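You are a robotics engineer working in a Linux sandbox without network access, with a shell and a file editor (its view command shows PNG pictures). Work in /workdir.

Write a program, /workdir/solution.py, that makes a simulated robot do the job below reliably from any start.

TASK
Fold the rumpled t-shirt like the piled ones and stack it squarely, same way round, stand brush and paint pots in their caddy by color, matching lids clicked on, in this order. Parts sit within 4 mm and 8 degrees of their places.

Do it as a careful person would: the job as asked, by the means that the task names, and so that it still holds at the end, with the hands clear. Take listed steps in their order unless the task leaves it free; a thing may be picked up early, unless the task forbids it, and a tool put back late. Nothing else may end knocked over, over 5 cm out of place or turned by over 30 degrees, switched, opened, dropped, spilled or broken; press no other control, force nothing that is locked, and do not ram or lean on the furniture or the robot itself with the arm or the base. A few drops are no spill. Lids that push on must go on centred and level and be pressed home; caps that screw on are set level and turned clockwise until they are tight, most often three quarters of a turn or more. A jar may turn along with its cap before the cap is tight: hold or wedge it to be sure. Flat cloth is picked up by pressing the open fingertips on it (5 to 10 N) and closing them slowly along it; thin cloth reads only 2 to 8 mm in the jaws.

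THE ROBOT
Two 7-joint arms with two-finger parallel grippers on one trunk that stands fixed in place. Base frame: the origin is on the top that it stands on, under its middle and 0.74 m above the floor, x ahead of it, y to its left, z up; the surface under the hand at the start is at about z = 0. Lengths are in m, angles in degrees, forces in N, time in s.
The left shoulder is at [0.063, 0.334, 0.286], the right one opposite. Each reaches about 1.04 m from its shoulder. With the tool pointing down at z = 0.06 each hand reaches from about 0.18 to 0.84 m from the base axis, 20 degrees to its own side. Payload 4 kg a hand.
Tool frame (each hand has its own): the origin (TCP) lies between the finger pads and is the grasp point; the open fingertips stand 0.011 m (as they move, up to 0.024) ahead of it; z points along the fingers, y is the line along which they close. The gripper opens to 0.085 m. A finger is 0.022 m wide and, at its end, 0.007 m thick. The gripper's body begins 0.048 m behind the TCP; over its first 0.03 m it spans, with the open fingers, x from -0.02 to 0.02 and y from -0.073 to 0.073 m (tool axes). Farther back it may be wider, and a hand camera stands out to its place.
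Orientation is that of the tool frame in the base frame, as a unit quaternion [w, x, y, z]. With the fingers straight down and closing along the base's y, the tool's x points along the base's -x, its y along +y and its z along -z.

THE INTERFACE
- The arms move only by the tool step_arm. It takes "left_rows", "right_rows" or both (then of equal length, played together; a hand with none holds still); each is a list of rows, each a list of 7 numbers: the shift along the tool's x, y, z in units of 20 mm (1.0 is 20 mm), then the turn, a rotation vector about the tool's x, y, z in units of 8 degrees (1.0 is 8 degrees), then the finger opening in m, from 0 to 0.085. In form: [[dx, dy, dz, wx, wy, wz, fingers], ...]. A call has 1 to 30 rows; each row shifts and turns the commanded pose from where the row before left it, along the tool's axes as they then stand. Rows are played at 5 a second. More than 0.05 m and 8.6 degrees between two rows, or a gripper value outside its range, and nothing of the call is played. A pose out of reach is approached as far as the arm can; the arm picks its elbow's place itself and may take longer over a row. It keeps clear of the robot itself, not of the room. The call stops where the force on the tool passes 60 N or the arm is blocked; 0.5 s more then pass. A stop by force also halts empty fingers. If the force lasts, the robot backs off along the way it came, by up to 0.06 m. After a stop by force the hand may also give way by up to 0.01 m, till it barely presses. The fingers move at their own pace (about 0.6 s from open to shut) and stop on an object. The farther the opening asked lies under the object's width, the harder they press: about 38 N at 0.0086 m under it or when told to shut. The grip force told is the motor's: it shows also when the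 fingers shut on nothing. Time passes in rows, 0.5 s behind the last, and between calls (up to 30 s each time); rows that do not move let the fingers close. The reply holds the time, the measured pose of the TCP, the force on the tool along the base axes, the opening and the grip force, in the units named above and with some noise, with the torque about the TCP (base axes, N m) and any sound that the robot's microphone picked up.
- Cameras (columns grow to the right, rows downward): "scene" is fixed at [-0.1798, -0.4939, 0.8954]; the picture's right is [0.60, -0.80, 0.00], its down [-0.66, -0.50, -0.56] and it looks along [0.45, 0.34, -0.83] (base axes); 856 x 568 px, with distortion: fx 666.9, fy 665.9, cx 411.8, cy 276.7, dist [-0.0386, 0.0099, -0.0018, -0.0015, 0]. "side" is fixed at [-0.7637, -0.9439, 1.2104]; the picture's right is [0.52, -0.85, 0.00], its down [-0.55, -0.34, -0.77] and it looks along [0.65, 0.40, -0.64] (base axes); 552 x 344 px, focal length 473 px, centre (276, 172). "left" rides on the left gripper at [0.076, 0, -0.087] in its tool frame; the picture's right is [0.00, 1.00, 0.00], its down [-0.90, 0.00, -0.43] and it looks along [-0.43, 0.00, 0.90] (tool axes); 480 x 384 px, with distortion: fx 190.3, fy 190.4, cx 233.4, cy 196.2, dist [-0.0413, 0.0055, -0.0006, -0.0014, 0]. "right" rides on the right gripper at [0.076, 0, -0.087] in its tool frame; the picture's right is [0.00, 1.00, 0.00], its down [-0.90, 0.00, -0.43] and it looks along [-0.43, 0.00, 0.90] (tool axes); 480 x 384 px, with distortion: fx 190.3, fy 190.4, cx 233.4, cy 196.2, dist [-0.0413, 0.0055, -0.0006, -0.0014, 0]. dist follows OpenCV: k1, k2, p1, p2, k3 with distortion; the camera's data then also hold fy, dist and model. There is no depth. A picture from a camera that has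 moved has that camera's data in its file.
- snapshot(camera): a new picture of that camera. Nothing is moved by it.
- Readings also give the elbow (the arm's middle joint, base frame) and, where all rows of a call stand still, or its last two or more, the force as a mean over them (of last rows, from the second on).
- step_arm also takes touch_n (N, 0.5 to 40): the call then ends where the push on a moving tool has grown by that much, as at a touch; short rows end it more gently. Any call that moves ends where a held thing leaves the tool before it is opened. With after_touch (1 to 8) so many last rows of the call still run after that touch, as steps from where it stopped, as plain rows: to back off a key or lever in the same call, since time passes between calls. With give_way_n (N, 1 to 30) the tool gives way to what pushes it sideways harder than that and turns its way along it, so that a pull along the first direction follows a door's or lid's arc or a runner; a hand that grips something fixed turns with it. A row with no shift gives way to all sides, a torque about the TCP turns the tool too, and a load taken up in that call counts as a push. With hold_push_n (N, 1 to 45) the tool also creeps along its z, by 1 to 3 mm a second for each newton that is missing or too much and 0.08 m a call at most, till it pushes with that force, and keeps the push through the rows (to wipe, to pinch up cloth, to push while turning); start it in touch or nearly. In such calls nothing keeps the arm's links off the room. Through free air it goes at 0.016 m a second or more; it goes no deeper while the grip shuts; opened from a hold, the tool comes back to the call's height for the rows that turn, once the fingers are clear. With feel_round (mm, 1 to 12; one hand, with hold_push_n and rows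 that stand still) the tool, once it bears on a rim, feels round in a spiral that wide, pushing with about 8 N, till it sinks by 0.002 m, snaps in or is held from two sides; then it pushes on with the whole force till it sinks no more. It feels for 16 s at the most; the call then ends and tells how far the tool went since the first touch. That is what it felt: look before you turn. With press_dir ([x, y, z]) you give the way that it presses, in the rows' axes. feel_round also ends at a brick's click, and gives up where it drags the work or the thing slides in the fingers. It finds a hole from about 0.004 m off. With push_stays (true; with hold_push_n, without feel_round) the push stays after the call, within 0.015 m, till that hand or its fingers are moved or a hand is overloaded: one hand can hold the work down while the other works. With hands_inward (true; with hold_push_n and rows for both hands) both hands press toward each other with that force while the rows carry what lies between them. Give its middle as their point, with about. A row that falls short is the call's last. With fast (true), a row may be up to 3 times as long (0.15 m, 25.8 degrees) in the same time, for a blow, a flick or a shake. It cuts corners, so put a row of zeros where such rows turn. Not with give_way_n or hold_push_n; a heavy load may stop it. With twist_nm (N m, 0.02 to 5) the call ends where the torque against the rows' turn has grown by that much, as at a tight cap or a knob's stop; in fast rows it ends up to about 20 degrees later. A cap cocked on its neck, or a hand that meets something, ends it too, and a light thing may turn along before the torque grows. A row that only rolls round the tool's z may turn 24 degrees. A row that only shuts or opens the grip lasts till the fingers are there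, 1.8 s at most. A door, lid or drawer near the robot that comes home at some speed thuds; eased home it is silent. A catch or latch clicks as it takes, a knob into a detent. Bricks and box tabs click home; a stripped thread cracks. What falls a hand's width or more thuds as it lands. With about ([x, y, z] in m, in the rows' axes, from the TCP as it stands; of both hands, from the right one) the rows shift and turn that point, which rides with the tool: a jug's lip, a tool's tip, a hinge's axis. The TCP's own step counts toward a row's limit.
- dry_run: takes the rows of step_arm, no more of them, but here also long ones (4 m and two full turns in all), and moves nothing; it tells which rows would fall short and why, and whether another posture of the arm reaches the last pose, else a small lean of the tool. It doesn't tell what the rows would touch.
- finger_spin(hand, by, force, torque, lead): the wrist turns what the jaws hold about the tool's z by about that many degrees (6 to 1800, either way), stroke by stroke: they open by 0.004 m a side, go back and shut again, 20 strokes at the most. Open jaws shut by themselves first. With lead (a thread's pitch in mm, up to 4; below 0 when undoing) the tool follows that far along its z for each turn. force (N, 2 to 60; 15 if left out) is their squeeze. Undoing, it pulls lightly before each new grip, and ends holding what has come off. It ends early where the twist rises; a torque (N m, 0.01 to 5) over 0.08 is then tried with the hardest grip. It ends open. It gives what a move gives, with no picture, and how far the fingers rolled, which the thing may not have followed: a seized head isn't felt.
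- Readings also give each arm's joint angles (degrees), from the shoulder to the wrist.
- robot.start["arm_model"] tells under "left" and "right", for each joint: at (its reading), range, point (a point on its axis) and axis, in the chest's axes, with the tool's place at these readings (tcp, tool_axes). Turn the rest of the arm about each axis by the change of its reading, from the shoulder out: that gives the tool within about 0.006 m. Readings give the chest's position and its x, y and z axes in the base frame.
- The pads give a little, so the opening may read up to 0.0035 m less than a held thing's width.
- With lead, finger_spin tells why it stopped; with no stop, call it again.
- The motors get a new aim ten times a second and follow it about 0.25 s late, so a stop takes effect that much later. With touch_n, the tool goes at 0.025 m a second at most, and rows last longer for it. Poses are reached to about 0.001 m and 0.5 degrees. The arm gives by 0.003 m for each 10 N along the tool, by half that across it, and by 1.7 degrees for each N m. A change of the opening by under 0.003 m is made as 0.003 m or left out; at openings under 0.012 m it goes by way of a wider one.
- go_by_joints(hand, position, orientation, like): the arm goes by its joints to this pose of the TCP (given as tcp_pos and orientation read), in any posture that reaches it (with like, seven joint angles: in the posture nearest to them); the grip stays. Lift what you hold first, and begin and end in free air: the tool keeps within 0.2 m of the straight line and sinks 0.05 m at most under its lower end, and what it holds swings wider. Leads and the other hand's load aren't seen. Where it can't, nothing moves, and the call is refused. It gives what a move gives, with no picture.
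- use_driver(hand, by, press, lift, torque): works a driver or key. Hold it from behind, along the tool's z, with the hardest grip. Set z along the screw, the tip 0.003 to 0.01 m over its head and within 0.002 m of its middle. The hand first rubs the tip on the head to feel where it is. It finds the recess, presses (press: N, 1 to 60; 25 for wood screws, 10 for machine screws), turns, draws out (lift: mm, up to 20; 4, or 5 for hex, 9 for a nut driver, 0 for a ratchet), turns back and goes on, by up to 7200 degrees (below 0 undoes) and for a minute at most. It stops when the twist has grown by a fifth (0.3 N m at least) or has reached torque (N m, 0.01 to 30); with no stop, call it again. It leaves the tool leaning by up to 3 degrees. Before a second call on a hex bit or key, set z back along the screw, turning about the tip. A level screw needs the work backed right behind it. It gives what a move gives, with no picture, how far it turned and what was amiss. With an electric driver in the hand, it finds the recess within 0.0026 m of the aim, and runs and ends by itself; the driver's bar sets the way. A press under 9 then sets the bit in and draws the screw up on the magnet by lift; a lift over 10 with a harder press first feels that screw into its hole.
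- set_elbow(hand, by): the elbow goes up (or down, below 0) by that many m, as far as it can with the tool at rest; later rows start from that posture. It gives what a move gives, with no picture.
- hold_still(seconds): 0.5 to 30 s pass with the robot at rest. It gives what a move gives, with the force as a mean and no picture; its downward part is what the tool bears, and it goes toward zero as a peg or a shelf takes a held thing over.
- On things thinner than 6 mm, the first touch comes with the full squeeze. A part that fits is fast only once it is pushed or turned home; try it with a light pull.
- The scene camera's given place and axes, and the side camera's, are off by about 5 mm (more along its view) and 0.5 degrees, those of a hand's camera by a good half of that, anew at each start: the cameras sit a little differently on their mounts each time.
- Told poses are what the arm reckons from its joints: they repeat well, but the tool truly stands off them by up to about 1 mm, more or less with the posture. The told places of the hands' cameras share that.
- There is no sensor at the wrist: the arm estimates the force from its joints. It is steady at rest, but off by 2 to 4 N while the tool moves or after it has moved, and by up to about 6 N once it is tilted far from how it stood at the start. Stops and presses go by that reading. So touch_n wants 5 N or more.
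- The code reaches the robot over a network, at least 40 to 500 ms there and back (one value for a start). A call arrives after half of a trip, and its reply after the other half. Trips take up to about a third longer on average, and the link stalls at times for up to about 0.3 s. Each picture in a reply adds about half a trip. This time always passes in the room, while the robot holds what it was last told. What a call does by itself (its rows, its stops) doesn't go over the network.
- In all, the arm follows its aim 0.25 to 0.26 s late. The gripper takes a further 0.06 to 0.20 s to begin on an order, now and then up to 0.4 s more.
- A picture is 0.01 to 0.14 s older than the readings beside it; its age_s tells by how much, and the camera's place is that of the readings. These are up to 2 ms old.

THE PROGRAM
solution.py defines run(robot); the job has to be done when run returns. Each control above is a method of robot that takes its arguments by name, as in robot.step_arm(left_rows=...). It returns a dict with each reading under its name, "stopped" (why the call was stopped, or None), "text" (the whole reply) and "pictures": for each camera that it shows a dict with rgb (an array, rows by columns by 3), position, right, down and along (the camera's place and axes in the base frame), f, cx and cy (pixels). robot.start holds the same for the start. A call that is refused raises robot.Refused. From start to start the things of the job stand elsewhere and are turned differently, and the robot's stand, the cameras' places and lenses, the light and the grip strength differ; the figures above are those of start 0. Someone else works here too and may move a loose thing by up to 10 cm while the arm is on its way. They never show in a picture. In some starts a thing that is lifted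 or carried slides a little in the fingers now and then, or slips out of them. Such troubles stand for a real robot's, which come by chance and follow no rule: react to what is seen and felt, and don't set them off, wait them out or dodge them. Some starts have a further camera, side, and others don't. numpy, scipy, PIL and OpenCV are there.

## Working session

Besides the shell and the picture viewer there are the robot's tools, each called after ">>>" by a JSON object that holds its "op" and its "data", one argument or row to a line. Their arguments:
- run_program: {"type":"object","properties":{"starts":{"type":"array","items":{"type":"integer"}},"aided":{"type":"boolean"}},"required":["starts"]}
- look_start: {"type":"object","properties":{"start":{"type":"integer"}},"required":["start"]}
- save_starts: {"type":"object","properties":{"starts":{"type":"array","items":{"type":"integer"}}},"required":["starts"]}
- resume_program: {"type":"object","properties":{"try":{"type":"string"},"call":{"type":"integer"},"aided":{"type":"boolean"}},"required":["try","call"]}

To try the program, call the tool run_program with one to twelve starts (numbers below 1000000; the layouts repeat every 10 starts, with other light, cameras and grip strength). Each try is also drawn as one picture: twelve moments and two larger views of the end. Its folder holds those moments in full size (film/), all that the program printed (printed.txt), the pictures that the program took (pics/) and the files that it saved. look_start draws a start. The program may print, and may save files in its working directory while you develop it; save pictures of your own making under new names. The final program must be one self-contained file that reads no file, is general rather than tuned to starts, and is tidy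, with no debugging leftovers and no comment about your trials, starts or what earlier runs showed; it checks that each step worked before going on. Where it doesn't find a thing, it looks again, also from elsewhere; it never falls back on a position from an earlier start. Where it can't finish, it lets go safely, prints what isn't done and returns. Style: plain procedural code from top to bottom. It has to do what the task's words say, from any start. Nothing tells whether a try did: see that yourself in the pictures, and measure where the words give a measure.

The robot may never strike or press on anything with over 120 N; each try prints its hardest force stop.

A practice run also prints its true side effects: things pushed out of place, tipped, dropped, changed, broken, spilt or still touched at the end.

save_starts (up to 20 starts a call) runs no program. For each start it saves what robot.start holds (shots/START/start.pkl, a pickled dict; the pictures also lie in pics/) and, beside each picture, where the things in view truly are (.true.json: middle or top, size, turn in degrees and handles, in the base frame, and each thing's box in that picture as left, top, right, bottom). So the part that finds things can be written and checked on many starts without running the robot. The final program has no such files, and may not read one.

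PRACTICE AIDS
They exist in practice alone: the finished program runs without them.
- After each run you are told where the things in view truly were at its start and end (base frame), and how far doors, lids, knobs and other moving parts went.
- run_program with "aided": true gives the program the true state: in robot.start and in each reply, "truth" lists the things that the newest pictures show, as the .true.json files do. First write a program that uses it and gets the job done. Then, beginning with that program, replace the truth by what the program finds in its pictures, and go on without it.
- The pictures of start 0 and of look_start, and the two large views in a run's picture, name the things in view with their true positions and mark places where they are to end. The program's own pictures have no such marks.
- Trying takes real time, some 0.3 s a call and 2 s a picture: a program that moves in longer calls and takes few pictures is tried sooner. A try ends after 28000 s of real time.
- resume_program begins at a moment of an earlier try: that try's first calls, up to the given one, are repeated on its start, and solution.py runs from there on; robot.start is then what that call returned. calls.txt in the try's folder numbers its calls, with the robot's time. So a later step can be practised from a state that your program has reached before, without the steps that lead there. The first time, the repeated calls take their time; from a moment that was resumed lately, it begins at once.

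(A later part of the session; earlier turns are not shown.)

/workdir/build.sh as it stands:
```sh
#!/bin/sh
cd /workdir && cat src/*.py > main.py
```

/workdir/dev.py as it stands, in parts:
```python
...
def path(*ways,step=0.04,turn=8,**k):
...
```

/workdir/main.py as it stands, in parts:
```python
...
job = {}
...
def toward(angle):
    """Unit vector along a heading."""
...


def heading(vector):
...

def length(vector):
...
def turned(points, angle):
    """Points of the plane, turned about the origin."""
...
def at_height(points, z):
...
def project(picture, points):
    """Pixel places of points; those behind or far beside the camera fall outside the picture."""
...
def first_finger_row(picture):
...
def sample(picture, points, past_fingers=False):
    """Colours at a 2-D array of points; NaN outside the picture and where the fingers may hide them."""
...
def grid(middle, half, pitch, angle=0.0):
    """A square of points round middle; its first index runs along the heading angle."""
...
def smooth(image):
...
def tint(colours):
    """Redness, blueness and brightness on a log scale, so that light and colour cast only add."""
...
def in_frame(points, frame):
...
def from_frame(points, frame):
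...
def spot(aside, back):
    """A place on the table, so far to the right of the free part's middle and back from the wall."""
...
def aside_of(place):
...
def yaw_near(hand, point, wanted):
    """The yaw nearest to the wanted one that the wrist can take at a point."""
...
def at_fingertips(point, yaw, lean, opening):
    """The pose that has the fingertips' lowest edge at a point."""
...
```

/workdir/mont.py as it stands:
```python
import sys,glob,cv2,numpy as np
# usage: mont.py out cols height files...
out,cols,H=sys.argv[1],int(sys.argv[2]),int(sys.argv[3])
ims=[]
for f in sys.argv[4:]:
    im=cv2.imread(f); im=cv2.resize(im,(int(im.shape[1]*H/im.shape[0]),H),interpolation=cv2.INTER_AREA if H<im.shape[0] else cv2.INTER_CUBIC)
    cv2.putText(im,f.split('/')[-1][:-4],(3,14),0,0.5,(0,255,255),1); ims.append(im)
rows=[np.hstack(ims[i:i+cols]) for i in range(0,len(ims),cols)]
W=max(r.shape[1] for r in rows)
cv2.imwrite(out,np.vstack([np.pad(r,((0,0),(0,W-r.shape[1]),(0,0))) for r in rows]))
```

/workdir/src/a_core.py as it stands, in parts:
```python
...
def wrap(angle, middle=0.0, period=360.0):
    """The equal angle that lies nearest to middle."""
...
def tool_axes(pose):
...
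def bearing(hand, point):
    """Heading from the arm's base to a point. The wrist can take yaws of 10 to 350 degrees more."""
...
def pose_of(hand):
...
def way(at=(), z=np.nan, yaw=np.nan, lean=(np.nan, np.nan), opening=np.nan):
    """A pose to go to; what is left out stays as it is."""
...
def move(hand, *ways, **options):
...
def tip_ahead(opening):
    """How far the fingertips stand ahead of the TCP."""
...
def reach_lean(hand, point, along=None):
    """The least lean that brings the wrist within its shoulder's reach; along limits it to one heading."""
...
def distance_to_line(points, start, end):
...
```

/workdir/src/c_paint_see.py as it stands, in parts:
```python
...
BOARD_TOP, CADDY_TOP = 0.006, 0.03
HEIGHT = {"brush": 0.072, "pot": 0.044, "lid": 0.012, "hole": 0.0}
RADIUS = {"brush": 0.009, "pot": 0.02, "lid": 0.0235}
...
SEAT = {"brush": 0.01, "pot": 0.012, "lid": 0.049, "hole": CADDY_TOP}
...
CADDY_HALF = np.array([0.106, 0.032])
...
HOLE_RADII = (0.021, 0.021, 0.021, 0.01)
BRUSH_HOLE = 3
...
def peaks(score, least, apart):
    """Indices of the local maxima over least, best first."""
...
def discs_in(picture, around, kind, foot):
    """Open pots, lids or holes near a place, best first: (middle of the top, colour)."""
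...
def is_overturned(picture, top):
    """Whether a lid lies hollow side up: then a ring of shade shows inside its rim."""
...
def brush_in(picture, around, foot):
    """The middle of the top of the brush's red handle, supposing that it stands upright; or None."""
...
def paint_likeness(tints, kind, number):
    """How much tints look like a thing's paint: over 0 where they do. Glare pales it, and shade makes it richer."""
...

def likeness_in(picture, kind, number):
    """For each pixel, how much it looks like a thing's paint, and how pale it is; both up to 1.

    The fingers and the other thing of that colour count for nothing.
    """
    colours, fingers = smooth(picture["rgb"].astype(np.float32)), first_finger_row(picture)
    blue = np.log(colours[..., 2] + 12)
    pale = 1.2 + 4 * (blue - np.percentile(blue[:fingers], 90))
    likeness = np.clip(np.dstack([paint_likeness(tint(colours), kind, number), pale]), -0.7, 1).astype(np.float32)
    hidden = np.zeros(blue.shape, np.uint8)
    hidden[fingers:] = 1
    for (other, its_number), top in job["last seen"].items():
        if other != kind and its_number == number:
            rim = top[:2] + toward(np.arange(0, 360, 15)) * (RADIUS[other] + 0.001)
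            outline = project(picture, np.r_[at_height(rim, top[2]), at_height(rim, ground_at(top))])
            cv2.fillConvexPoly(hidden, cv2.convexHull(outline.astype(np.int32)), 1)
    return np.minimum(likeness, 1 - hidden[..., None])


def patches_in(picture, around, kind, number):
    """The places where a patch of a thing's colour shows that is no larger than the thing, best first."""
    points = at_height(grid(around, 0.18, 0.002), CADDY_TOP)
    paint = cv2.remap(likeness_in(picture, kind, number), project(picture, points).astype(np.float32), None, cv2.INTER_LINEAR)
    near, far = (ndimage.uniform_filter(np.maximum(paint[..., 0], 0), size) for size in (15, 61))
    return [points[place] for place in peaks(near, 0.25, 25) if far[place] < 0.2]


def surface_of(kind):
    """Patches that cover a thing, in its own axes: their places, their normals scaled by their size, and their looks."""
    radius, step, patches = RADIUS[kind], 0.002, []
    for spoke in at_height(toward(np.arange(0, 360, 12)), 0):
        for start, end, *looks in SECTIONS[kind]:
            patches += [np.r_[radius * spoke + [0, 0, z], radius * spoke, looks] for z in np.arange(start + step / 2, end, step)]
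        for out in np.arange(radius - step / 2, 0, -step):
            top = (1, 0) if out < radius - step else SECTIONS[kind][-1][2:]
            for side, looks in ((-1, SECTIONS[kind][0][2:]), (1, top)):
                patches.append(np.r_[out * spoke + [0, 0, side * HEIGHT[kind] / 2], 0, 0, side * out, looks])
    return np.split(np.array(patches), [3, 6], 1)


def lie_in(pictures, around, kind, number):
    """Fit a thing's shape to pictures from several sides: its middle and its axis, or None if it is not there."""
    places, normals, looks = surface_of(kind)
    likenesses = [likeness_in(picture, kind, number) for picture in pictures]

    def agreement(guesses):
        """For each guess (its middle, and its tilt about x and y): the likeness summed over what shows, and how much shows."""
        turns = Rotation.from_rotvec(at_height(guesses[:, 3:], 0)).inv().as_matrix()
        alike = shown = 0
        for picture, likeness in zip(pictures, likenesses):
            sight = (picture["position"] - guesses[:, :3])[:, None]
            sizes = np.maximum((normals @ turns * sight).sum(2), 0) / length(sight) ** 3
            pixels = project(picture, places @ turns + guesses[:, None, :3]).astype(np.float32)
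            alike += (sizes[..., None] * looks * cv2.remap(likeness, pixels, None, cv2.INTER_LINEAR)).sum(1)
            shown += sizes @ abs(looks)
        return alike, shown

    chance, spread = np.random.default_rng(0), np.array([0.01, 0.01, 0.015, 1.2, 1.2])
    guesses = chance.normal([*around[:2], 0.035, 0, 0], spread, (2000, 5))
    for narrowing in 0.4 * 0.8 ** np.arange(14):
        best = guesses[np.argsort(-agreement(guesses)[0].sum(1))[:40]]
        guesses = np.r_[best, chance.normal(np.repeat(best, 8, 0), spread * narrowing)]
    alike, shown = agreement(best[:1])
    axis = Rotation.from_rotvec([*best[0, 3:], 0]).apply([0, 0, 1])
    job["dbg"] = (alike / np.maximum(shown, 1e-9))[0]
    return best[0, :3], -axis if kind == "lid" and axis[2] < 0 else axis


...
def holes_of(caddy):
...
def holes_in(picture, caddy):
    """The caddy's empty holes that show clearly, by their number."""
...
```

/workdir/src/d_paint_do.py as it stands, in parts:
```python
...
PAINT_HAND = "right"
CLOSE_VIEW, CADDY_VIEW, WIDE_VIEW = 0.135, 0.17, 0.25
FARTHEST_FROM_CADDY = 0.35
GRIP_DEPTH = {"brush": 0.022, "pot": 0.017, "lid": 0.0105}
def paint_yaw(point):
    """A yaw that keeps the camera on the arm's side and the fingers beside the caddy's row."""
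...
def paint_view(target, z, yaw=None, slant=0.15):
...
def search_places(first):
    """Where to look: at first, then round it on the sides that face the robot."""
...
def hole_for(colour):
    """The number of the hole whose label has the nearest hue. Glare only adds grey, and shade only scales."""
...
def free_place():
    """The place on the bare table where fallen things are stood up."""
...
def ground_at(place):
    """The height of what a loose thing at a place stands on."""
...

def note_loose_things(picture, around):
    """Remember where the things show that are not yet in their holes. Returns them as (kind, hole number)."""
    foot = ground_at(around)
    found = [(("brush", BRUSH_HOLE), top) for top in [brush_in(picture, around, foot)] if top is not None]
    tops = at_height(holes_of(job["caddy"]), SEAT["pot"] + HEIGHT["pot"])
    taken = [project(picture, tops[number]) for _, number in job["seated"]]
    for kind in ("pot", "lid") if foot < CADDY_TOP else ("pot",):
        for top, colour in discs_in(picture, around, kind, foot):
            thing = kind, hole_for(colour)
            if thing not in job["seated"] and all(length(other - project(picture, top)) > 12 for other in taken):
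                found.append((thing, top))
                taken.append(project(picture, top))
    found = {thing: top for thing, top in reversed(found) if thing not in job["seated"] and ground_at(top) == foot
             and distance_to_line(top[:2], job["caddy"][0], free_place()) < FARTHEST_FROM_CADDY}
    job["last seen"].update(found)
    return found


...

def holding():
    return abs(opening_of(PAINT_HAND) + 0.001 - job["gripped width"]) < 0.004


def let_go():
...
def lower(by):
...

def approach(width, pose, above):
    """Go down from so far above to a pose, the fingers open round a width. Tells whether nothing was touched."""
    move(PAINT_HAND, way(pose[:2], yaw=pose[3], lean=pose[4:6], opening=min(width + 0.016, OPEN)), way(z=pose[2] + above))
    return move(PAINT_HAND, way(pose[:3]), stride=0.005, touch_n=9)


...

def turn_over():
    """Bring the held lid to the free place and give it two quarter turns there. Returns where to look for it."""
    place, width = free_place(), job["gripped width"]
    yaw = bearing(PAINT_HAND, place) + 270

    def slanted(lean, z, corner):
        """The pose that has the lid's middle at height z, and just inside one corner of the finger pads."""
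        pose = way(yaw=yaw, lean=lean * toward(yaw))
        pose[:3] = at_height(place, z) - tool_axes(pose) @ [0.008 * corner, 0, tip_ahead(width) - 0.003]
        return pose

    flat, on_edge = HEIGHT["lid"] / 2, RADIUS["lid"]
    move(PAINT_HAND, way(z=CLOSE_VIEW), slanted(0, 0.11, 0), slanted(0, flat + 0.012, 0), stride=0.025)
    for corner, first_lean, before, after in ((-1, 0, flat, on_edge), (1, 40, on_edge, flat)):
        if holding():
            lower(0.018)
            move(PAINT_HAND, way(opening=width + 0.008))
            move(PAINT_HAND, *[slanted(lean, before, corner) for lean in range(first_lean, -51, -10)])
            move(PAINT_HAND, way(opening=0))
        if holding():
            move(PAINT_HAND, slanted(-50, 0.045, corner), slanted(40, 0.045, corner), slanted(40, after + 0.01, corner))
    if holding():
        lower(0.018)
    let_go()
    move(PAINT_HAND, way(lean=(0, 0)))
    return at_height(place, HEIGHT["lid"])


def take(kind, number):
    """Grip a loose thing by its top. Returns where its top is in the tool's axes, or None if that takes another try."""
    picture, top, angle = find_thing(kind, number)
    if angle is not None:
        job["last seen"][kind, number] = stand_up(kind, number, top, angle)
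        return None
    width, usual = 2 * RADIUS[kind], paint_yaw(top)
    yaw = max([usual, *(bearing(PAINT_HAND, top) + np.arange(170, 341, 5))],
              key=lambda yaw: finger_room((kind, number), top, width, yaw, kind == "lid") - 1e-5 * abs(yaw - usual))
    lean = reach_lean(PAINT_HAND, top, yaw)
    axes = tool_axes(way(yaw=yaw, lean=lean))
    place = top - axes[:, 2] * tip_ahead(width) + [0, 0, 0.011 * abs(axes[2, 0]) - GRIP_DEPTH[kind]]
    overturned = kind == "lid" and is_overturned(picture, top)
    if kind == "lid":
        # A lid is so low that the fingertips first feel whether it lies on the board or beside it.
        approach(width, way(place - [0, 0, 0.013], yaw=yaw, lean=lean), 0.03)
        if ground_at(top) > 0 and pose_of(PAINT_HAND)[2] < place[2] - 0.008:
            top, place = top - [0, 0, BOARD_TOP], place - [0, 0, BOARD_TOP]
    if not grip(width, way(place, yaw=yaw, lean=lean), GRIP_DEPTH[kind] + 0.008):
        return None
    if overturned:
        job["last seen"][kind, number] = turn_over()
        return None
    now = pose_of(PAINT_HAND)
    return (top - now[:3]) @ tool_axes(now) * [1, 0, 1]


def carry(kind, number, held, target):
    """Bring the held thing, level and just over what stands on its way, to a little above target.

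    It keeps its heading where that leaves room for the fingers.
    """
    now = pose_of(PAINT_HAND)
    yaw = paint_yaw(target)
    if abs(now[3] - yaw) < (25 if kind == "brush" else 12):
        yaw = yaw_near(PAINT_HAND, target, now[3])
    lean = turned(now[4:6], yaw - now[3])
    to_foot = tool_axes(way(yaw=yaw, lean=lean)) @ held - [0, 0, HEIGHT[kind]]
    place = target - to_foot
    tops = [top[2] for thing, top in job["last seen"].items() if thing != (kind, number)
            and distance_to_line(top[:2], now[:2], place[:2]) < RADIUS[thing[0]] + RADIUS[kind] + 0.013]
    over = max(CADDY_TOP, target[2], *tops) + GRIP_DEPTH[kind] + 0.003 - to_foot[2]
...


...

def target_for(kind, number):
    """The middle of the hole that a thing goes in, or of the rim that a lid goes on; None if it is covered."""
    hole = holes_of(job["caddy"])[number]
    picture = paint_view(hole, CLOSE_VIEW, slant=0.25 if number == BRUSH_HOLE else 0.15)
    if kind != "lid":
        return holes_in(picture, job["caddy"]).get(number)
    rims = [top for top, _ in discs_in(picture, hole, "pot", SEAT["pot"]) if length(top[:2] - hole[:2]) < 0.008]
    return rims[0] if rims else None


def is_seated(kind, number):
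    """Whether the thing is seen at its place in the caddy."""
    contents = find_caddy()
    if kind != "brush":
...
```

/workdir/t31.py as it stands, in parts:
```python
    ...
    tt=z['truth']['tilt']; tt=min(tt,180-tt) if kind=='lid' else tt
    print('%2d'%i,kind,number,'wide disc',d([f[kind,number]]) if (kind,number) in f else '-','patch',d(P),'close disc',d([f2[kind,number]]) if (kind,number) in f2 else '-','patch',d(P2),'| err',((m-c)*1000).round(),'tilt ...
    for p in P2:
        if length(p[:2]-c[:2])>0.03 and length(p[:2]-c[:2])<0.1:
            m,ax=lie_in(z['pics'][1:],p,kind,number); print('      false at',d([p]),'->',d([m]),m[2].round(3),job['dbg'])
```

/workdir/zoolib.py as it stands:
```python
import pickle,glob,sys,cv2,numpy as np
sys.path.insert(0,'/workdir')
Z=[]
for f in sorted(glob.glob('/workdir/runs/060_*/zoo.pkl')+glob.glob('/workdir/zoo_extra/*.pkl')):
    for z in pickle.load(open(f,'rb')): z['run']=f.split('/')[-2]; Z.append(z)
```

```bash
cd /workdir; python3 - <<'EOF'
import re
p='src/c_paint_see.py'; s=open(p).read()
old=s[s.index('def likeness_in('):s.index('def surface_of(')]
new='''def likeness_in(picture, kind, number):
    """For each pixel, how much it looks like a thing's paint, and how pale it is; both up to 1.

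    The fingers count for nothing, and neither does the pot that a lid is meant for.
    """
    colours, fingers = smooth(picture["rgb"].astype(np.float32)), first_finger_row(picture) - 16
    blue = np.log(colours[..., 2] + 12)
    pale = 1.2 + 4 * (blue - np.percentile(blue[:fingers], 90))
    likeness = np.clip(np.dstack([paint_likeness(tint(colours), kind, number), pale]), -0.7, 1).astype(np.float32)
    hidden = np.zeros(blue.shape, np.uint8)
    hidden[fingers:] = 1
    if kind == "lid":
        rim = holes_of(job["caddy"])[number, :2] + toward(np.arange(0, 360, 15)) * HOLE_RADII[number]
        outline = project(picture, np.r_[at_height(rim, SEAT["pot"] + HEIGHT["pot"]), at_height(rim, CADDY_TOP)])
        cv2.fillConvexPoly(hidden, cv2.convexHull(outline.astype(np.int32)), 1)
    return np.minimum(likeness, 1 - hidden[..., None])


def patches_in(picture, around, kind, number):
    """The places where a patch of a thing's colour shows that is no larger than the thing, best first."""
    points = at_height(grid(around, 0.18, 0.002), CADDY_TOP)
    paint = cv2.remap(likeness_in(picture, kind, number), project(picture, points).astype(np.float32), None, cv2.INTER_LINEAR)
    near, far = (ndimage.uniform_filter(np.maximum(paint[..., 0], 0), size) for size in (15, 61))
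    return [points[place] for place in peaks(near, 0.25, 25) if far[place] < 0.2]


'''
s=s.replace(old,new)
s=s.replace('''        best = guesses[np.argsort(-agreement(guesses)[0].sum(1))[:40]]
''','''        guesses = guesses[length(guesses[:, 3:]) < np.radians(115)]
        best = guesses[np.argsort(-agreement(guesses)[0].sum(1))[:40]]
''')
open(p,'w').write(s)
EOF
./build.sh
cat > t34.py <<'EOF'
from zoolib import *
from main import *
np.set_printoptions(precision=2,suppress=True,linewidth=200)
part=int(sys.argv[1])
for i in range(part,len(Z),2):
    z=Z[i]; job.update(z['job']); c=np.array(z['truth']['centre']); kind,number=z['kind'],z['number']
    around=job['caddy'][0]+turned([0,-0.05],job['caddy'][1])
    def show(pic,P):
        out=[]
        for p in P:
            paint=cv2.remap(likeness_in(pic,kind,number),project(pic,at_height(grid(p,0.014,0.002),CADDY_TOP)).astype(np.float32),None,cv2.INTER_LINEAR)
            who=min(z['all'],key=lambda t:length(np.array(t.get('centre',[9,9,9]))[:2]-p[:2]))
            out.append('%d:%.2f'%(1000*length(p[:2]-c[:2]),np.maximum(paint[...,0],0).mean())+('' if length(p[:2]-c[:2])<0.03 else str(in_frame(p[:2],job['caddy']))))
        return out
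    P=patches_in(z['pics'][0],around,kind,number)
    P2=patches_in(z['pics'][1],c,kind,number)
    d=lambda L:[int(1000*length(p[:2]-c[:2])) for p in L]
    near=[p for p in P2 if length(p[:2]-c[:2])<0.03]
    m,ax=lie_in(z['pics'][1:],near[0] if near else c,kind,number)
    tt=z['truth']['tilt']; tt=min(tt,180-tt) if kind=='lid' else tt
    print('%2d'%i,kind,number,'wide',*show(z['pics'][0],P),'| close',*show(z['pics'][1],P2),'| err',((m-c)*1000).round(),'tilt %d/%d'%(np.degrees(np.arccos(ax[2])),tt),'share',job['dbg'])
    for p in P2:
        if length(p[:2]-c[:2])>0.03 and length(p[:2]-c[:2])<0.14:
            m,ax=lie_in(z['pics'][1:],p,kind,number); print('      false at',d([p]),'->',d([m]),m[2].round(3),'tilt %d'%np.degrees(np.arccos(ax[2])),job['dbg'])
EOF
(python3 t34.py 0 > /tmp/o0 2>&1 &  python3 t34.py 1 > /tmp/o1 2>&1; wait); cat /tmp/o0 /tmp/o1
```

```text
 0 pot 0 wide 185:0.89[ 0.07 -0.15] | close 2:0.67 | err [ 2. -2.  0.] tilt 4/0 share [ 0.38 -0.05]
 2 pot 2 wide 69:1.00[-0.   -0.15] 0:0.88 | close 69:1.00[-0.   -0.15] 2:0.92 | err [ 0. -2. -1.] tilt 93/90 share [0.82 0.22]
      false at [69] -> [76] 0.009 tilt 32 [ 0.78 -0.7 ]
 4 lid 0 wide 11:0.43 | close 13:0.58 | err [-0.  0.  0.] tilt 49/51 share [0.56 0.  ]
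 6 pot 2 wide 168:1.00[-0.   -0.15] 8:0.87 | close 163:1.00[ 0.   -0.15] 13:0.77 | err [1. 1. 1.] tilt 50/49 share [0.49 0.38]
 8 pot 0 wide 223:1.00[ 0.07 -0.15] 11:0.72 | close 20:0.73 15:0.66 17:0.66 18:0.66 | err [-2. -1.  2.] tilt 57/51 share [ 0.73 -0.06]
10 lid 1 wide 3:0.96 | close 0:0.92 | err [ 4.  0. -5.] tilt 44/52 share [0.77 0.  ]
12 pot 1 wide 145:1.00[-0.07 -0.15] 1:0.83 | close 2:0.81 130:0.31[-0.06 -0.15] | err [-1.  0. -0.] tilt 94/90 share [0.7  0.12]
      false at [130] -> [172] -0.022 tilt 32 [ 0.09 -0.48]
14 lid 0 wide 5:0.99 76:0.25[-0.08 -0.03] 78:0.25[-0.08 -0.03] 76:0.25[-0.08 -0.03] 78:0.25[-0.08 -0.02] 76:0.25[-0.08 -0.02] 78:0.25[-0.08 -0.02] | close 4:0.98 76:0.26[-0.08 -0.02] 78:0.26[-0.08 -0.02] 77:0.26[-0.08 -0.02] 79:0.26[-0.08 -0.02] | err [-0.  0.  4.] tilt 8/0 share [0.92 0.  ]
      false at [76] -> [80] 0.011 tilt 74 [0.05 0.  ]
      false at [78] -> [81] 0.011 tilt 74 [0.05 0.  ]
      false at [77] -> [80] 0.011 tilt 74 [0.05 0.  ]
      false at [79] -> [81] 0.01 tilt 74 [0.05 0.  ]
16 lid 2 wide 4:1.00 | close 4:0.92 | err [0. 0. 1.] tilt 13/0 share [0.81 0.  ]
18 pot 1 wide 154:1.00[-0.07 -0.15] 12:0.67 32:0.26[-0.03  0.01] | close 148:1.00[-0.07 -0.15] 146:1.00[-0.07 -0.14] 8:0.71 42:0.68[0.03 0.01] | err [1. 1. 1.] tilt 1/0 share [ 0.68 -0.05]
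      false at [42] -> [2] 0.044 tilt 92 [ 0.48 -0.47]
20 brush 3 wide 20:0.64 | close 18:0.72 | err [-20. -23.  17.] tilt 114/44 share [0.78 0.03]
22 lid 1 wide 5:0.99 | close 8:0.58 | err [ 1. -1. -4.] tilt 30/0 share [0.6 0. ]
24 pot 2 wide 137:1.00[-0.   -0.15] 136:1.00[-0.   -0.15] 10:0.97 | close 6:1.00 7:1.00 134:1.00[ 0.   -0.15] | err [-0. -1. -0.] tilt 1/0 share [0.69 0.13]
      false at [134] -> [144] 0.013 tilt 35 [ 0.83 -0.69]
26 pot 0 wide 173:0.97[ 0.07 -0.15] | close 2:0.66 | err [-1. -1. -0.] tilt 1/0 share [0.56 0.04]
28 lid 1 wide 12:0.28 14:0.28 | close 17:0.45 | err [ 4.  2. -5.] tilt 88/77 share [0.35 0.  ]
30 pot 0 wide 108:0.99[ 0.07 -0.15] 4:0.78 | close 103:0.92[ 0.07 -0.15] 4:0.73 | err [-2. -0.  0.] tilt 93/90 share [0.64 0.24]
      false at [103] -> [116] 0.009 tilt 39 [ 0.32 -0.7 ]
32 pot 2 wide 116:1.00[-0.   -0.15] 115:1.00[-0.   -0.15] 13:0.97 | close 114:1.00[ 0.   -0.15] 112:1.00[ 0.   -0.15] 111:1.00[ 0.   -0.15] 12:0.99 | err [-1. -1.  0.] tilt 18/20 share [ 0.78 -0.15]
      false at [114] -> [122] 0.011 tilt 35 [ 0.89 -0.7 ]
      false at [112] -> [121] 0.011 tilt 35 [ 0.89 -0.7 ]
      false at [111] -> [122] 0.01 tilt 35 [ 0.89 -0.7 ]
34 lid 0 wide 9:0.55 | close 8:0.81 | err [-1.  1. -0.] tilt 38/40 share [0.73 0.  ]
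36 lid 2 wide 5:0.96 | close 4:0.97 | err [-0.  1. -0.] tilt 55/55 share [0.89 0.  ]
 1 pot 1 wide 151:1.00[-0.08 -0.15] 149:1.00[-0.07 -0.15] 11:0.98 50:0.52[-0.02  0.  ] | close 143:0.97[-0.07 -0.14] 49:0.56[-0.02  0.01] 25:0.55 | err [ 1. -1.  1.] tilt 2/0 share [0.43 0.01]
      false at [49] -> [42] 0.021 tilt 41 [ 0.28 -0.65]
 3 brush 3 wide 11:0.42 13:0.42 12:0.42 14:0.42 | close 15:0.47 | err [-2. -1.  0.] tilt 107/98 share [0.72 0.34]
 5 lid 1 wide 4:1.00 | close 0:1.00 | err [ 2. -1. -3.] tilt 30/25 share [0.91 0.  ]
 7 pot 1 wide 162:1.00[-0.07 -0.15] 1:0.74 | close 5:0.77 142:0.31[-0.05 -0.16] 142:0.31[-0.05 -0.15] 142:0.31[-0.05 -0.15] 143:0.31[-0.05 -0.15] 143:0.31[-0.06 -0.15] | err [0. 0. 0.] tilt 95/90 share [0.58 0.33]
 9 lid 0 wide 7:0.78 | close 6:0.73 | err [-0. -1.  5.] tilt 10/0 share [0.69 0.  ]
11 pot 2 wide 91:0.99[-0.   -0.15] 1:0.89 | close 2:0.91 85:0.75[-0.01 -0.15] | err [-0. -1. -0.] tilt 93/90 share [0.82 0.06]
      false at [85] -> [100] 0.004 tilt 39 [ 0.38 -0.68]
13 pot 0 wide 80:0.95[ 0.07 -0.15] 2:0.86 | close 82:0.99[ 0.07 -0.16] 4:0.82 | err [ 1. -2. -1.] tilt 91/90 share [0.66 0.4 ]
      false at [82] -> [98] -0.003 tilt 36 [ 0.31 -0.7 ]
15 lid 1 wide 4:0.71 | close 5:0.76 | err [ 2.  0. -3.] tilt 51/48 share [0.47 0.  ]
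17 pot 0 wide 224:1.00[ 0.07 -0.15] 12:0.69 | close 14:0.73 15:0.73 18:0.71 | err [ 0. -0.  1.] tilt 51/50 share [0.72 0.01]
19 pot 2 wide 156:1.00[-0.   -0.15] 12:0.73 10:0.73 | close 148:0.99[-0.   -0.14] 15:0.74 | err [ 1. -1.  1.] tilt 49/50 share [ 0.61 -0.1 ]
21 lid 0 wide 9:0.47 | close 7:0.50 | err [-1.  0.  2.] tilt 41/39 share [0.53 0.  ]
23 lid 2 wide 1:0.98 | close 2:0.98 | err [ 1.  0. -1.] tilt 50/51 share [0.9 0. ]
25 pot 1 wide 161:1.00[-0.07 -0.15] 1:0.65 | close 145:0.66[-0.06 -0.15] 8:0.64 88:0.33[0.03 0.  ] | err [-0. -0. -1.] tilt 96/90 share [0.51 0.35]
      false at [88] -> [99] -0.011 tilt 18 [-0.06 -0.7 ]
27 lid 0 wide 2:0.99 | close 4:0.89 | err [ 0. -2.  3.] tilt 12/0 share [0.83 0.  ]
29 lid 2 wide 9:0.75 | close 7:0.78 | err [ 0. -1. -0.] tilt 48/48 share [0.55 0.  ]
31 pot 1 wide 171:1.00[-0.07 -0.15] 12:0.59 | close 167:0.99[-0.07 -0.15] 15:0.62 | err [-0.  1.  0.] tilt 56/56 share [0.51 0.16]
33 brush 3 wide 26:0.55 25:0.55 | close 10:0.48 8:0.48 6:0.48 10:0.48 8:0.48 6:0.48 10:0.48 8:0.48 7:0.48 11:0.48 10:0.48 8:0.48 12:0.48 11:0.48 10:0.48 | err [ 0. -3. -6.] tilt 5/0 share [ 0.46 -0.08]
35 lid 1 wide 4:0.99 | close 5:0.62 | err [-0. -1. -2.] tilt 31/0 share [0.65 0.  ]
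```

```bash
cd /workdir; cat > t35.py <<'EOF'
from zoolib import *
from main import *
rows=[]
for i in map(int,sys.argv[1:]):
    z=Z[i]; job.update(z['job']); c=np.array(z['truth']['centre']); kind,number=z['kind'],z['number']
    print(i,z['truth'])
    ims=[]
    for pic in z['pics'][1:]:
        u,v=project(pic,c).astype(int); L=likeness_in(pic,kind,number)
        for im in (pic['rgb'],np.dstack([(L[...,0]+1)*127,(L[...,1]+1)*127,0*L[...,0]]).astype(np.uint8)):
            im=np.pad(im,((60,60),(60,60),(0,0)))[v+10:v+110,u+10:u+110]; ims.append(cv2.resize(im,None,fx=2.6,fy=2.6,interpolation=cv2.INTER_CUBIC))
    rows.append(np.hstack(ims))
cv2.imwrite('v/z.png',np.vstack(rows)[...,::-1])
EOF
python3 t35.py 20 3 33
```

```text
20 {'name': 'stencil brush', 'centre': [0.432, -0.462, 0.052], 'size': [0.018, 0.018, 0.072], 'yaw': -49.0, 'tilt': 44, 'foot_top_z': [0.019, 0.085]}
3 {'name': 'stencil brush', 'centre': [0.505, -0.422, 0.012], 'size': [0.018, 0.018, 0.072], 'yaw': -75.0, 'tilt': 98, 'foot_top_z': [-0.004, 0.028]}
33 {'name': 'stencil brush', 'centre': [0.395, -0.509, 0.066], 'size': [0.018, 0.018, 0.072], 'yaw': -35.0, 'tilt': 0, 'foot_top_z': [0.03, 0.102]}
```

View /workdir/v/z.png

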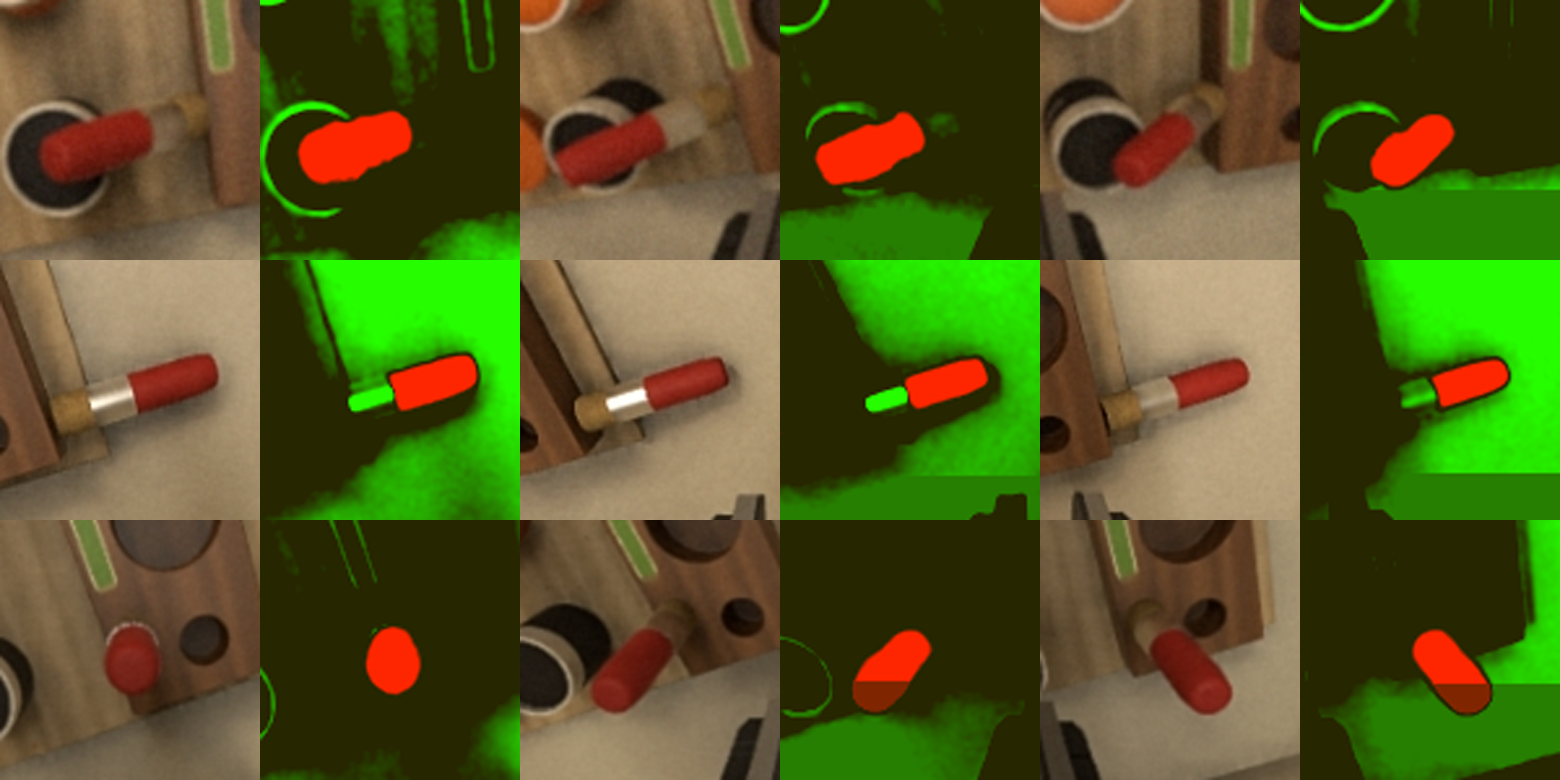

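```bash
cd /workdir; sed -i 's/np.radians(115)/np.radians(105)/' src/c_paint_see.py; ./build.sh; cat > t36.py <<'EOF'
from zoolib import *
import main
from main import *
np.set_printoptions(precision=2,suppress=True,linewidth=200)
for i in map(int,sys.argv[1:]):
    z=Z[i]; job.update(z['job']); c=np.array(z['truth']['centre']); kind,number=z['kind'],z['number']
    P2=patches_in(z['pics'][1],c,kind,number)
    for off in ([0,0,0],[0.005,0,0],[0,0.005,0],[-0.005,0,0]):
        m,ax=lie_in(z['pics'][1:],P2[0]+off,kind,number)
        print(i,((m-c)*1000).round(),'tilt %d/%d'%(np.degrees(np.arccos(ax[2])),z['truth']['tilt']),job['dbg'])
EOF
python3 t36.py 20 3 33
```

```text
20 [-20. -25.  13.] tilt 104/44 [ 0.74 -0.  ]
20 [-20. -25.  12.] tilt 104/44 [ 0.74 -0.01]
20 [ 1.  8. 13.] tilt 99/44 [ 0.69 -0.  ]
20 [-20. -25.  12.] tilt 104/44 [ 0.75 -0.  ]
3 [-1. -1. -1.] tilt 104/98 [0.71 0.33]
3 [-1. -1. -0.] tilt 104/98 [0.7  0.34]
3 [-1. -1. -1.] tilt 104/98 [0.71 0.34]
3 [-1. -1. -1.] tilt 104/98 [0.71 0.34]
33 [ 1. -3. -6.] tilt 5/0 [ 0.46 -0.08]
33 [ 1. -2. -5.] tilt 6/0 [ 0.46 -0.08]
33 [ 1. -2. -6.] tilt 6/0 [ 0.46 -0.08]
33 [ 0. -2. -7.] tilt 4/0 [ 0.45 -0.08]
```

```bash
cd /workdir; python3 - <<'EOF'
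p='src/c_paint_see.py'; s=open(p).read()
s=s.replace('''        guesses = guesses[length(guesses[:, 3:]) < np.radians(105)]
''','''        upright = np.cos(length(guesses[:, 3:]))
        guesses = guesses[(upright > -0.25) & (guesses[:, 2] - upright * HEIGHT[kind] / 2 < SEAT["lid"] + 0.008)]
''')
open(p,'w').write(s)
EOF
./build.sh; python3 t36.py 20 3 33 28 4
```

```text
20 [2. 5. 7.] tilt 84/44 [ 0.67 -0.04]
20 [2. 5. 7.] tilt 84/44 [ 0.67 -0.04]
20 [2. 5. 7.] tilt 84/44 [ 0.67 -0.04]
20 [-19. -25.   7.] tilt 86/44 [ 0.68 -0.03]
3 [-2. -1. -1.] tilt 104/98 [0.7  0.34]
3 [-1. -2. -2.] tilt 104/98 [0.71 0.33]
3 [-1. -1. -1.] tilt 104/98 [0.7  0.34]
3 [-2. -1. -1.] tilt 104/98 [0.71 0.34]
33 [ 1. -3. -5.] tilt 8/0 [ 0.47 -0.08]
33 [ 1. -2. -5.] tilt 6/0 [ 0.46 -0.08]
33 [ 1. -2. -5.] tilt 5/0 [ 0.45 -0.08]
33 [ 1. -3. -8.] tilt 8/0 [ 0.48 -0.08]
28 [ 4.  2. -5.] tilt 88/77 [0.35 0.  ]
28 [ 5.  1. -6.] tilt 89/77 [0.35 0.  ]
28 [ 4.  1. -6.] tilt 88/77 [0.35 0.  ]
28 [ 4.  2. -6.] tilt 89/77 [0.35 0.  ]
4 [-0.  0.  1.] tilt 49/51 [0.54 0.  ]
4 [-0.  0.  0.] tilt 49/51 [0.56 0.  ]
4 [-0.  0.  1.] tilt 49/51 [0.55 0.  ]
4 [-0.  0.  1.] tilt 49/51 [0.56 0.  ]
```

```bash
cd /workdir; cat > t37.py <<'EOF'
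from zoolib import *
import main
from main import *
np.set_printoptions(precision=2,suppress=True,linewidth=200)
z=Z[20]; job.update(z['job']); c=np.array(z['truth']['centre']); kind,number=z['kind'],z['number']; pictures=z['pics'][1:]
places, normals, looks = surface_of(kind)
likenesses = [likeness_in(picture, kind, number) for picture in pictures]
def agreement(guesses):
    turns = Rotation.from_rotvec(at_height(guesses[:, 3:], 0)).inv().as_matrix()
    alike = shown = 0
    for picture, likeness in zip(pictures, likenesses):
        sight = (picture["position"] - guesses[:, :3])[:, None]
        sizes = np.maximum((normals @ turns * sight).sum(2), 0) / length(sight) ** 3
        pixels = project(picture, places @ turns + guesses[:, None, :3]).astype(np.float32)
        alike += (sizes[..., None] * looks * cv2.remap(likeness, pixels, None, cv2.INTER_LINEAR)).sum(1)
        shown += sizes @ abs(looks)
    return alike, shown
from scipy.optimize import minimize
for t in (30,44,60,75,84):
    G=np.array([[*c,*(toward(a)*np.radians(t))] for a in range(0,360,5)]); A,S=agreement(G); g=G[A.sum(1).argmax()]
    f=lambda x:-agreement(np.r_[g[:3]+x[:3]*0.001,toward(x[3])*np.radians(t)][None])[0].sum()
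    r=minimize(f,[0,0,0,heading(g[3:])],method='Powell'); x=r.x; A,S=agreement(np.r_[g[:3]+x[:3]*0.001,toward(x[3])*np.radians(t)][None])
    print(t,x,A,S)
EOF
python3 t37.py
```

```text
30 [ -1.42  -4.29  -6.55 -50.99] [[75.57 -1.83]] [[94.32 31.42]]
44 [  0.46  -0.12  -3.17 -43.89] [[81.89 -2.56]] [[107.63  40.72]]
60 [  1.94   2.8   -0.03 -39.26] [[81.02 -3.25]] [[116.49  49.47]]
75 [  1.54   4.39   3.35 -34.45] [[81.59 -2.83]] [[121.29  57.06]]
84 [  2.2    4.99   7.08 -34.99] [[82.31 -2.23]] [[122.51  60.79]]
```

```bash
cd /workdir; python3 - <<'EOF'
p='src/c_paint_see.py'; s=open(p).read()
s=s.replace('''    job["dbg"] = (alike / np.maximum(shown, 1e-9))[0]
    return best[0, :3], -axis if kind == "lid" and axis[2] < 0 else axis
''','''    if (alike <= [0.25, -0.3] * (shown + 1e-9)).any():
        return None
    return best[0, :3], -axis if kind == "lid" and axis[2] < 0 else axis
''')
s=s.replace('''    return [points[place] for place in peaks(near, 0.25, 25) if far[place] < 0.2]''','''    return [points[place] for place in peaks(near, 0.27, 25) if far[place] < 0.2]''')
open(p,'w').write(s)

p='src/d_paint_do.py'; s=open(p).read()

a=s.index('def note_loose_things('); b=s.index('def holding():')
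s=s[:a]+'''def is_in_work_area(place):
    """Whether a place is near the caddy or the free place, and not at the wall beyond the brush's hole."""
    return (distance_to_line(place[:2], job["caddy"][0], free_place()) < FARTHEST_FROM_CADDY
            and aside_of(place[:2]) < aside_of(job["caddy"][0]) + 0.19)


def note_loose_things(picture, around):
    """Remember where the things show that are not yet in their holes. Returns them as (kind, hole number)."""
    foot = ground_at(around)
    found = [(("brush", BRUSH_HOLE), top) for top in [brush_in(picture, around, foot)] if top is not None]
    tops = at_height(holes_of(job["caddy"]), SEAT["pot"] + HEIGHT["pot"])
    taken = [project(picture, tops[number]) for _, number in job["seated"]]
    for kind in ("pot", "lid") if foot < CADDY_TOP else ("pot",):
        for top, colour in discs_in(picture, around, kind, foot):
            thing = kind, hole_for(colour)
            if thing not in job["seated"] and all(length(other - project(picture, top)) > 12 for other in taken):
                found.append((thing, top))
                taken.append(project(picture, top))
    found = {thing: top for thing, top in reversed(found)
             if thing not in job["seated"] and ground_at(top) == foot and is_in_work_area(top)}
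    job["last seen"].update(found)
    return found


def room_at(thing, places, z):
    """How far places are from the caddy and from the other things, where these stand higher than z."""
    others = [(top, RADIUS[other[0]]) for other, top in job["last seen"].items() if other != thing]
    others += [(at_height(from_frame([along, 0], job["caddy"]), CADDY_TOP), CADDY_HALF[1]) for along in np.arange(-8, 9) / 100]
    return min([length(places - top[:2]).min() - radius for top, radius in others if top[2] > z], default=1)


def finger_room(thing, tips, width, yaw):
    """The room that the open fingers have round a thing with their tips at a place, up to what is enough."""
    fingers = tips[:2] + np.outer(np.outer([-1, 1], [width / 2 + 0.008, width / 2 + 0.02]), toward(yaw + 90))
    return min(0.012, room_at(thing, fingers, tips[2]))


def see_from_three_sides(kind, number, place):
    """The middle and the axis of a thing near a place, or None if it is not there."""
    yaw = paint_yaw(place)
    pictures = [paint_view(place[:2] + aside * toward(yaw + 90), CLOSE_VIEW + 0.015, yaw, slant)
                for aside, slant in ((0, 0.15), (0.085, 0.42), (-0.085, 0.42))]
    return lie_in(pictures, place, kind, number)


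def find_thing(kind, number):
    """Look for a loose thing till it shows from close above.

    Returns that picture, the middle of its top if it plainly stands upright, and else its middle and its axis.
    """
    thing, dismissed = (kind, number), []
    tries = [(job["last seen"][thing], CLOSE_VIEW)] if thing in job["last seen"] else []
    places = search_places(from_frame([0, -0.11], job["caddy"]))
    on_table = [free_place(), spot(0.03, 0.45), spot(-0.17, 0.3), spot(0.1, 0.17)]
    tries += [(place, WIDE_VIEW) for place in (places[0], job["caddy"][0], *places[1:], *on_table)]
    for around, z in tries:
        for _ in range(6):
            picture = paint_view(around, z)
            top = note_loose_things(picture, around).get(thing)
            patches = [top] if top is not None else [
                patch for patch in patches_in(picture, around, kind, number) if is_in_work_area(patch)
                and all(length((patch - other)[:2]) > 0.03 for other in dismissed)]
            if not patches:
                break
            place = patches[0]
            if z < WIDE_VIEW and length(place[:2] - around[:2]) < (0.004 if kind == "brush" and top is not None else 0.015):
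                may_lean = kind == "brush" or room_at(thing, place[:2], 0) < RADIUS[kind] - 0.002
                if top is None or (thing in job["taken"] and may_lean):
                    lie = see_from_three_sides(kind, number, place)
                    if lie is not None and (top is None or kind == "lid" or lie[1][2] < 0.97):
                        return picture, None, lie
                if top is not None:
                    return picture, top, None
                dismissed.append(place)
            around, z = place, CLOSE_VIEW
    raise RuntimeError(f"a {kind} is not to be seen")


'''+s[b:]

a=s.index('def approach('); b=s.index('def turn_over():')
s=s[:a]+'''def approach(opening, pose, above):
    """Go down from so far above to a pose, the fingers open. Tells whether nothing was touched."""
    move(PAINT_HAND, way(pose[:2], yaw=pose[3], lean=pose[4:6], opening=opening), way(z=pose[2] + above))
    return move(PAINT_HAND, way(pose[:3]), stride=0.005, touch_n=9)


def grip(width, place):
    """Shut the fingers at a place close by. Tells whether they hold that width; if not, they leave."""
    job["gripped width"] = width
    move(PAINT_HAND, way(place[:3], opening=0))
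    if holding():
        return True
    let_go()
    return False


def set_right(kind, number, middle, axis):
    """Bring a thing that lies or leans to the free place, and turn it upright there. Returns where to look for it.

    One that lies is gripped anew aslant for that. With no room at its sides, it is taken by its ends and only brought there.
    """
    tilt, place = np.degrees(np.arccos(axis[2])), free_place()
    lies = kind != "lid" and tilt > (45 if kind == "brush" else 65)
    angle = heading(axis) if tilt > 12 else paint_yaw(middle)
    grips = [(2 * RADIUS[kind], turn) for turn in ((0, -15, 15) if tilt > 12 else range(0, -180, -15))]
    grips += [(HEIGHT[kind], 90)] * (lies and tilt > 80)
    options = [(at_height(middle[:2] + shift * toward(angle + turn), middle[2] - 0.012), width, angle + turn)
               for width, turn in grips for shift in (0, -0.005, 0.005)]
    tips, width, yaw = max(options, key=lambda option: round(finger_room((kind, number), *option), 3))
    yaw = yaw_near(PAINT_HAND, middle, wrap(yaw, bearing(PAINT_HAND, middle) + 180))
    free_yaw = bearing(PAINT_HAND, place) + 270

    def slanted(lean, z):
        return way(at_fingertips(at_height(place, z), free_yaw, lean * toward(free_yaw), width)[:6])

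    pose = at_fingertips(tips, yaw, (0, 0), width)
    if not approach(width + 0.011, pose, 0.09 - tips[2]):
        pose[2] = pose_of(PAINT_HAND)[2] + 0.004
        move(PAINT_HAND, way(z=pose[2]))
    if not grip(width, pose):
        return middle
    lean = tilt - 90 if lies else min(tilt, 40) * (tilt > 12)
    if not move(PAINT_HAND, way(z=CLOSE_VIEW + 0.01), slanted(0, 0.12), slanted(lean, 0.05), stride=0.025) or not holding():
        let_go()
        return middle
    lower(0.052)
    if lies and width < HEIGHT[kind]:
        move(PAINT_HAND, way(opening=width + 0.008))
        move(PAINT_HAND, *[slanted(each, 0.003) for each in np.linspace(lean, -50, 6)])
        move(PAINT_HAND, way(opening=0))
        if holding() and move(PAINT_HAND, slanted(-50, 0.06), slanted(40, 0.06), slanted(40, HEIGHT[kind] / 2 + 0.005)):
            lower(0.025)
    let_go()
    move(PAINT_HAND, way(lean=(0, 0)))
    return at_height(place, HEIGHT[kind])


'''+s[b:]

a=s.index('def take('); b=s.index('def carry(')
s=s[:a]+'''def take(kind, number):
    """Grip a loose thing by its top. Returns where its top is in the tool's axes, or None if that takes another try."""
    picture, top, lie = find_thing(kind, number)
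    job["taken"].add((kind, number))
    if top is None:
        job["last seen"][kind, number] = set_right(kind, number, *lie)
        return None
    width, usual, tips = 2 * RADIUS[kind], paint_yaw(top), top - [0, 0, GRIP_DEPTH[kind] + 0.01]
    yaw = max([usual, *(bearing(PAINT_HAND, top) + np.arange(170, 341, 5))],
              key=lambda yaw: finger_room((kind, number), tips, width, yaw) - 1e-5 * abs(yaw - usual))
    lean = reach_lean(PAINT_HAND, top, yaw)
    axes = tool_axes(way(yaw=yaw, lean=lean))
    place = top - axes[:, 2] * tip_ahead(width) + [0, 0, 0.011 * abs(axes[2, 0]) - GRIP_DEPTH[kind]]
    overturned = kind == "lid" and is_overturned(picture, top)
    if kind == "lid":
        # A lid is so low that the fingertips first feel whether it lies on the board or beside it.
        approach(width + 0.016, way(place - [0, 0, 0.013], yaw=yaw, lean=lean), 0.03)
        if ground_at(top) > 0 and pose_of(PAINT_HAND)[2] < place[2] - 0.008:
            top, place = top - [0, 0, BOARD_TOP], place - [0, 0, BOARD_TOP]
    if not approach(width + 0.016, way(place, yaw=yaw, lean=lean), GRIP_DEPTH[kind] + 0.008) or not grip(width, place):
        return None
    if overturned:
        job["last seen"][kind, number] = turn_over()
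        return None
    now = pose_of(PAINT_HAND)
    return (top - now[:3]) @ tool_axes(now) * [1, 0, 1]


'''+s[b:]

s=s.replace('''def target_for(kind, number):
    """The middle of the hole that a thing goes in, or of the rim that a lid goes on; None if it is covered."""
    hole = holes_of(job["caddy"])[number]
    picture = paint_view(hole, CLOSE_VIEW, slant=0.25 if number == BRUSH_HOLE else 0.15)
    if kind != "lid":
        return holes_in(picture, job["caddy"]).get(number)
    rims = [top for top, _ in discs_in(picture, hole, "pot", SEAT["pot"]) if length(top[:2] - hole[:2]) < 0.008]
    return rims[0] if rims else None
''','''def target_for(kind, number):
    """The middle of the hole that a thing goes in, or of the rim that a lid goes on; None if it does not show.

    Once the thing was taken it may be what covers that place, and the place is then reckoned from the caddy's.
    """
    hole = holes_of(job["caddy"])[number]
    picture = paint_view(hole, CLOSE_VIEW, slant=0.25 if number == BRUSH_HOLE else 0.15)
    if kind == "lid":
        seen = [top for top, _ in discs_in(picture, hole, "pot", SEAT["pot"]) if length(top[:2] - hole[:2]) < 0.008]
    else:
        seen = [middle for its_number, middle in holes_in(picture, job["caddy"]).items() if its_number == number]
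    return seen[0] if seen else None
''')
open(p,'w').write(s)
EOF
git diff 2>/dev/null | head -0; grep -n "aside_of(job" src/d_paint_do.py; python3 - <<'EOF'
import sys; sys.path.insert(0,'/workdir')
from zoolib import *
import numpy as np
for z in Z[::4]:
    j=z['job']; print(z['run'],j['wall'],j['caddy'])
EOF
```

```text
101:            and aside_of(place[:2]) < aside_of(job["caddy"][0]) + 0.19)
060_start0 (np.float64(0.5760000000000003), 45) (array([ 0.4283063 , -0.37242716]), np.float64(-44.915809051138325))
060_start1 (np.float64(0.5220000000000002), 45) (array([ 0.39183853, -0.40783593]), np.float64(-45.05120762460138))
060_start10 (np.float64(0.5840000000000003), 45) (array([ 0.42813516, -0.37076089]), np.float64(-45.11355323228439))
060_start2 (np.float64(0.48400000000000015), 44) (array([ 0.35696698, -0.44182561]), np.float64(-45.49754900783788))
060_start3 (np.float64(0.5320000000000003), 44) (array([ 0.42935789, -0.44125886]), np.float64(-45.42329920483963))
060_start5 (np.float64(0.5840000000000003), 44) (array([ 0.42728287, -0.37093404]), np.float64(-44.765777837496046))
060_start6 (np.float64(0.5900000000000003), 44) (array([ 0.46195327, -0.40590396]), np.float64(-45.36338542207911))
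060_start7 (np.float64(0.47000000000000014), 45) (array([ 0.35539482, -0.44120406]), np.float64(-45.132437321500426))
060_start8 (np.float64(0.5900000000000003), 44) (array([ 0.42532526, -0.37068842]), np.float64(-44.85695642730133))
060_start9 (np.float64(0.48800000000000016), 44) (array([ 0.35559107, -0.44107568]), np.float64(-45.07077464203205))
```

```bash
cd /workdir; cat > t38.py <<'EOF'
from zoolib import *
from main import *
ims=[]
for i in (3,20,9,33):
    z=Z[i]; job.update(z['job']); pic=z['pics'][0]
    pts=grid(from_frame([0,-0.05],job['caddy']),0.3,0.0015,job['caddy'][1])
    im=np.nan_to_num(sample(pic,at_height(pts,0),True)).astype(np.uint8).copy()
    for a in (0.1,0.15,0.2,0.25): 
        r=int((0.3+a)/0.0015); cv2.line(im,(0,r),(30,r),(255,0,0)); cv2.putText(im,str(a),(32,r),0,0.4,(255,0,0))
    ims.append(im)
cv2.imwrite('v/z.png',np.hstack(ims)[...,::-1])
EOF
python3 t38.py; python3 mont.py v/y.png 2 500 start0/pics/000_scene.png start0/pics/000_side.png
```

```text
(no output)
```

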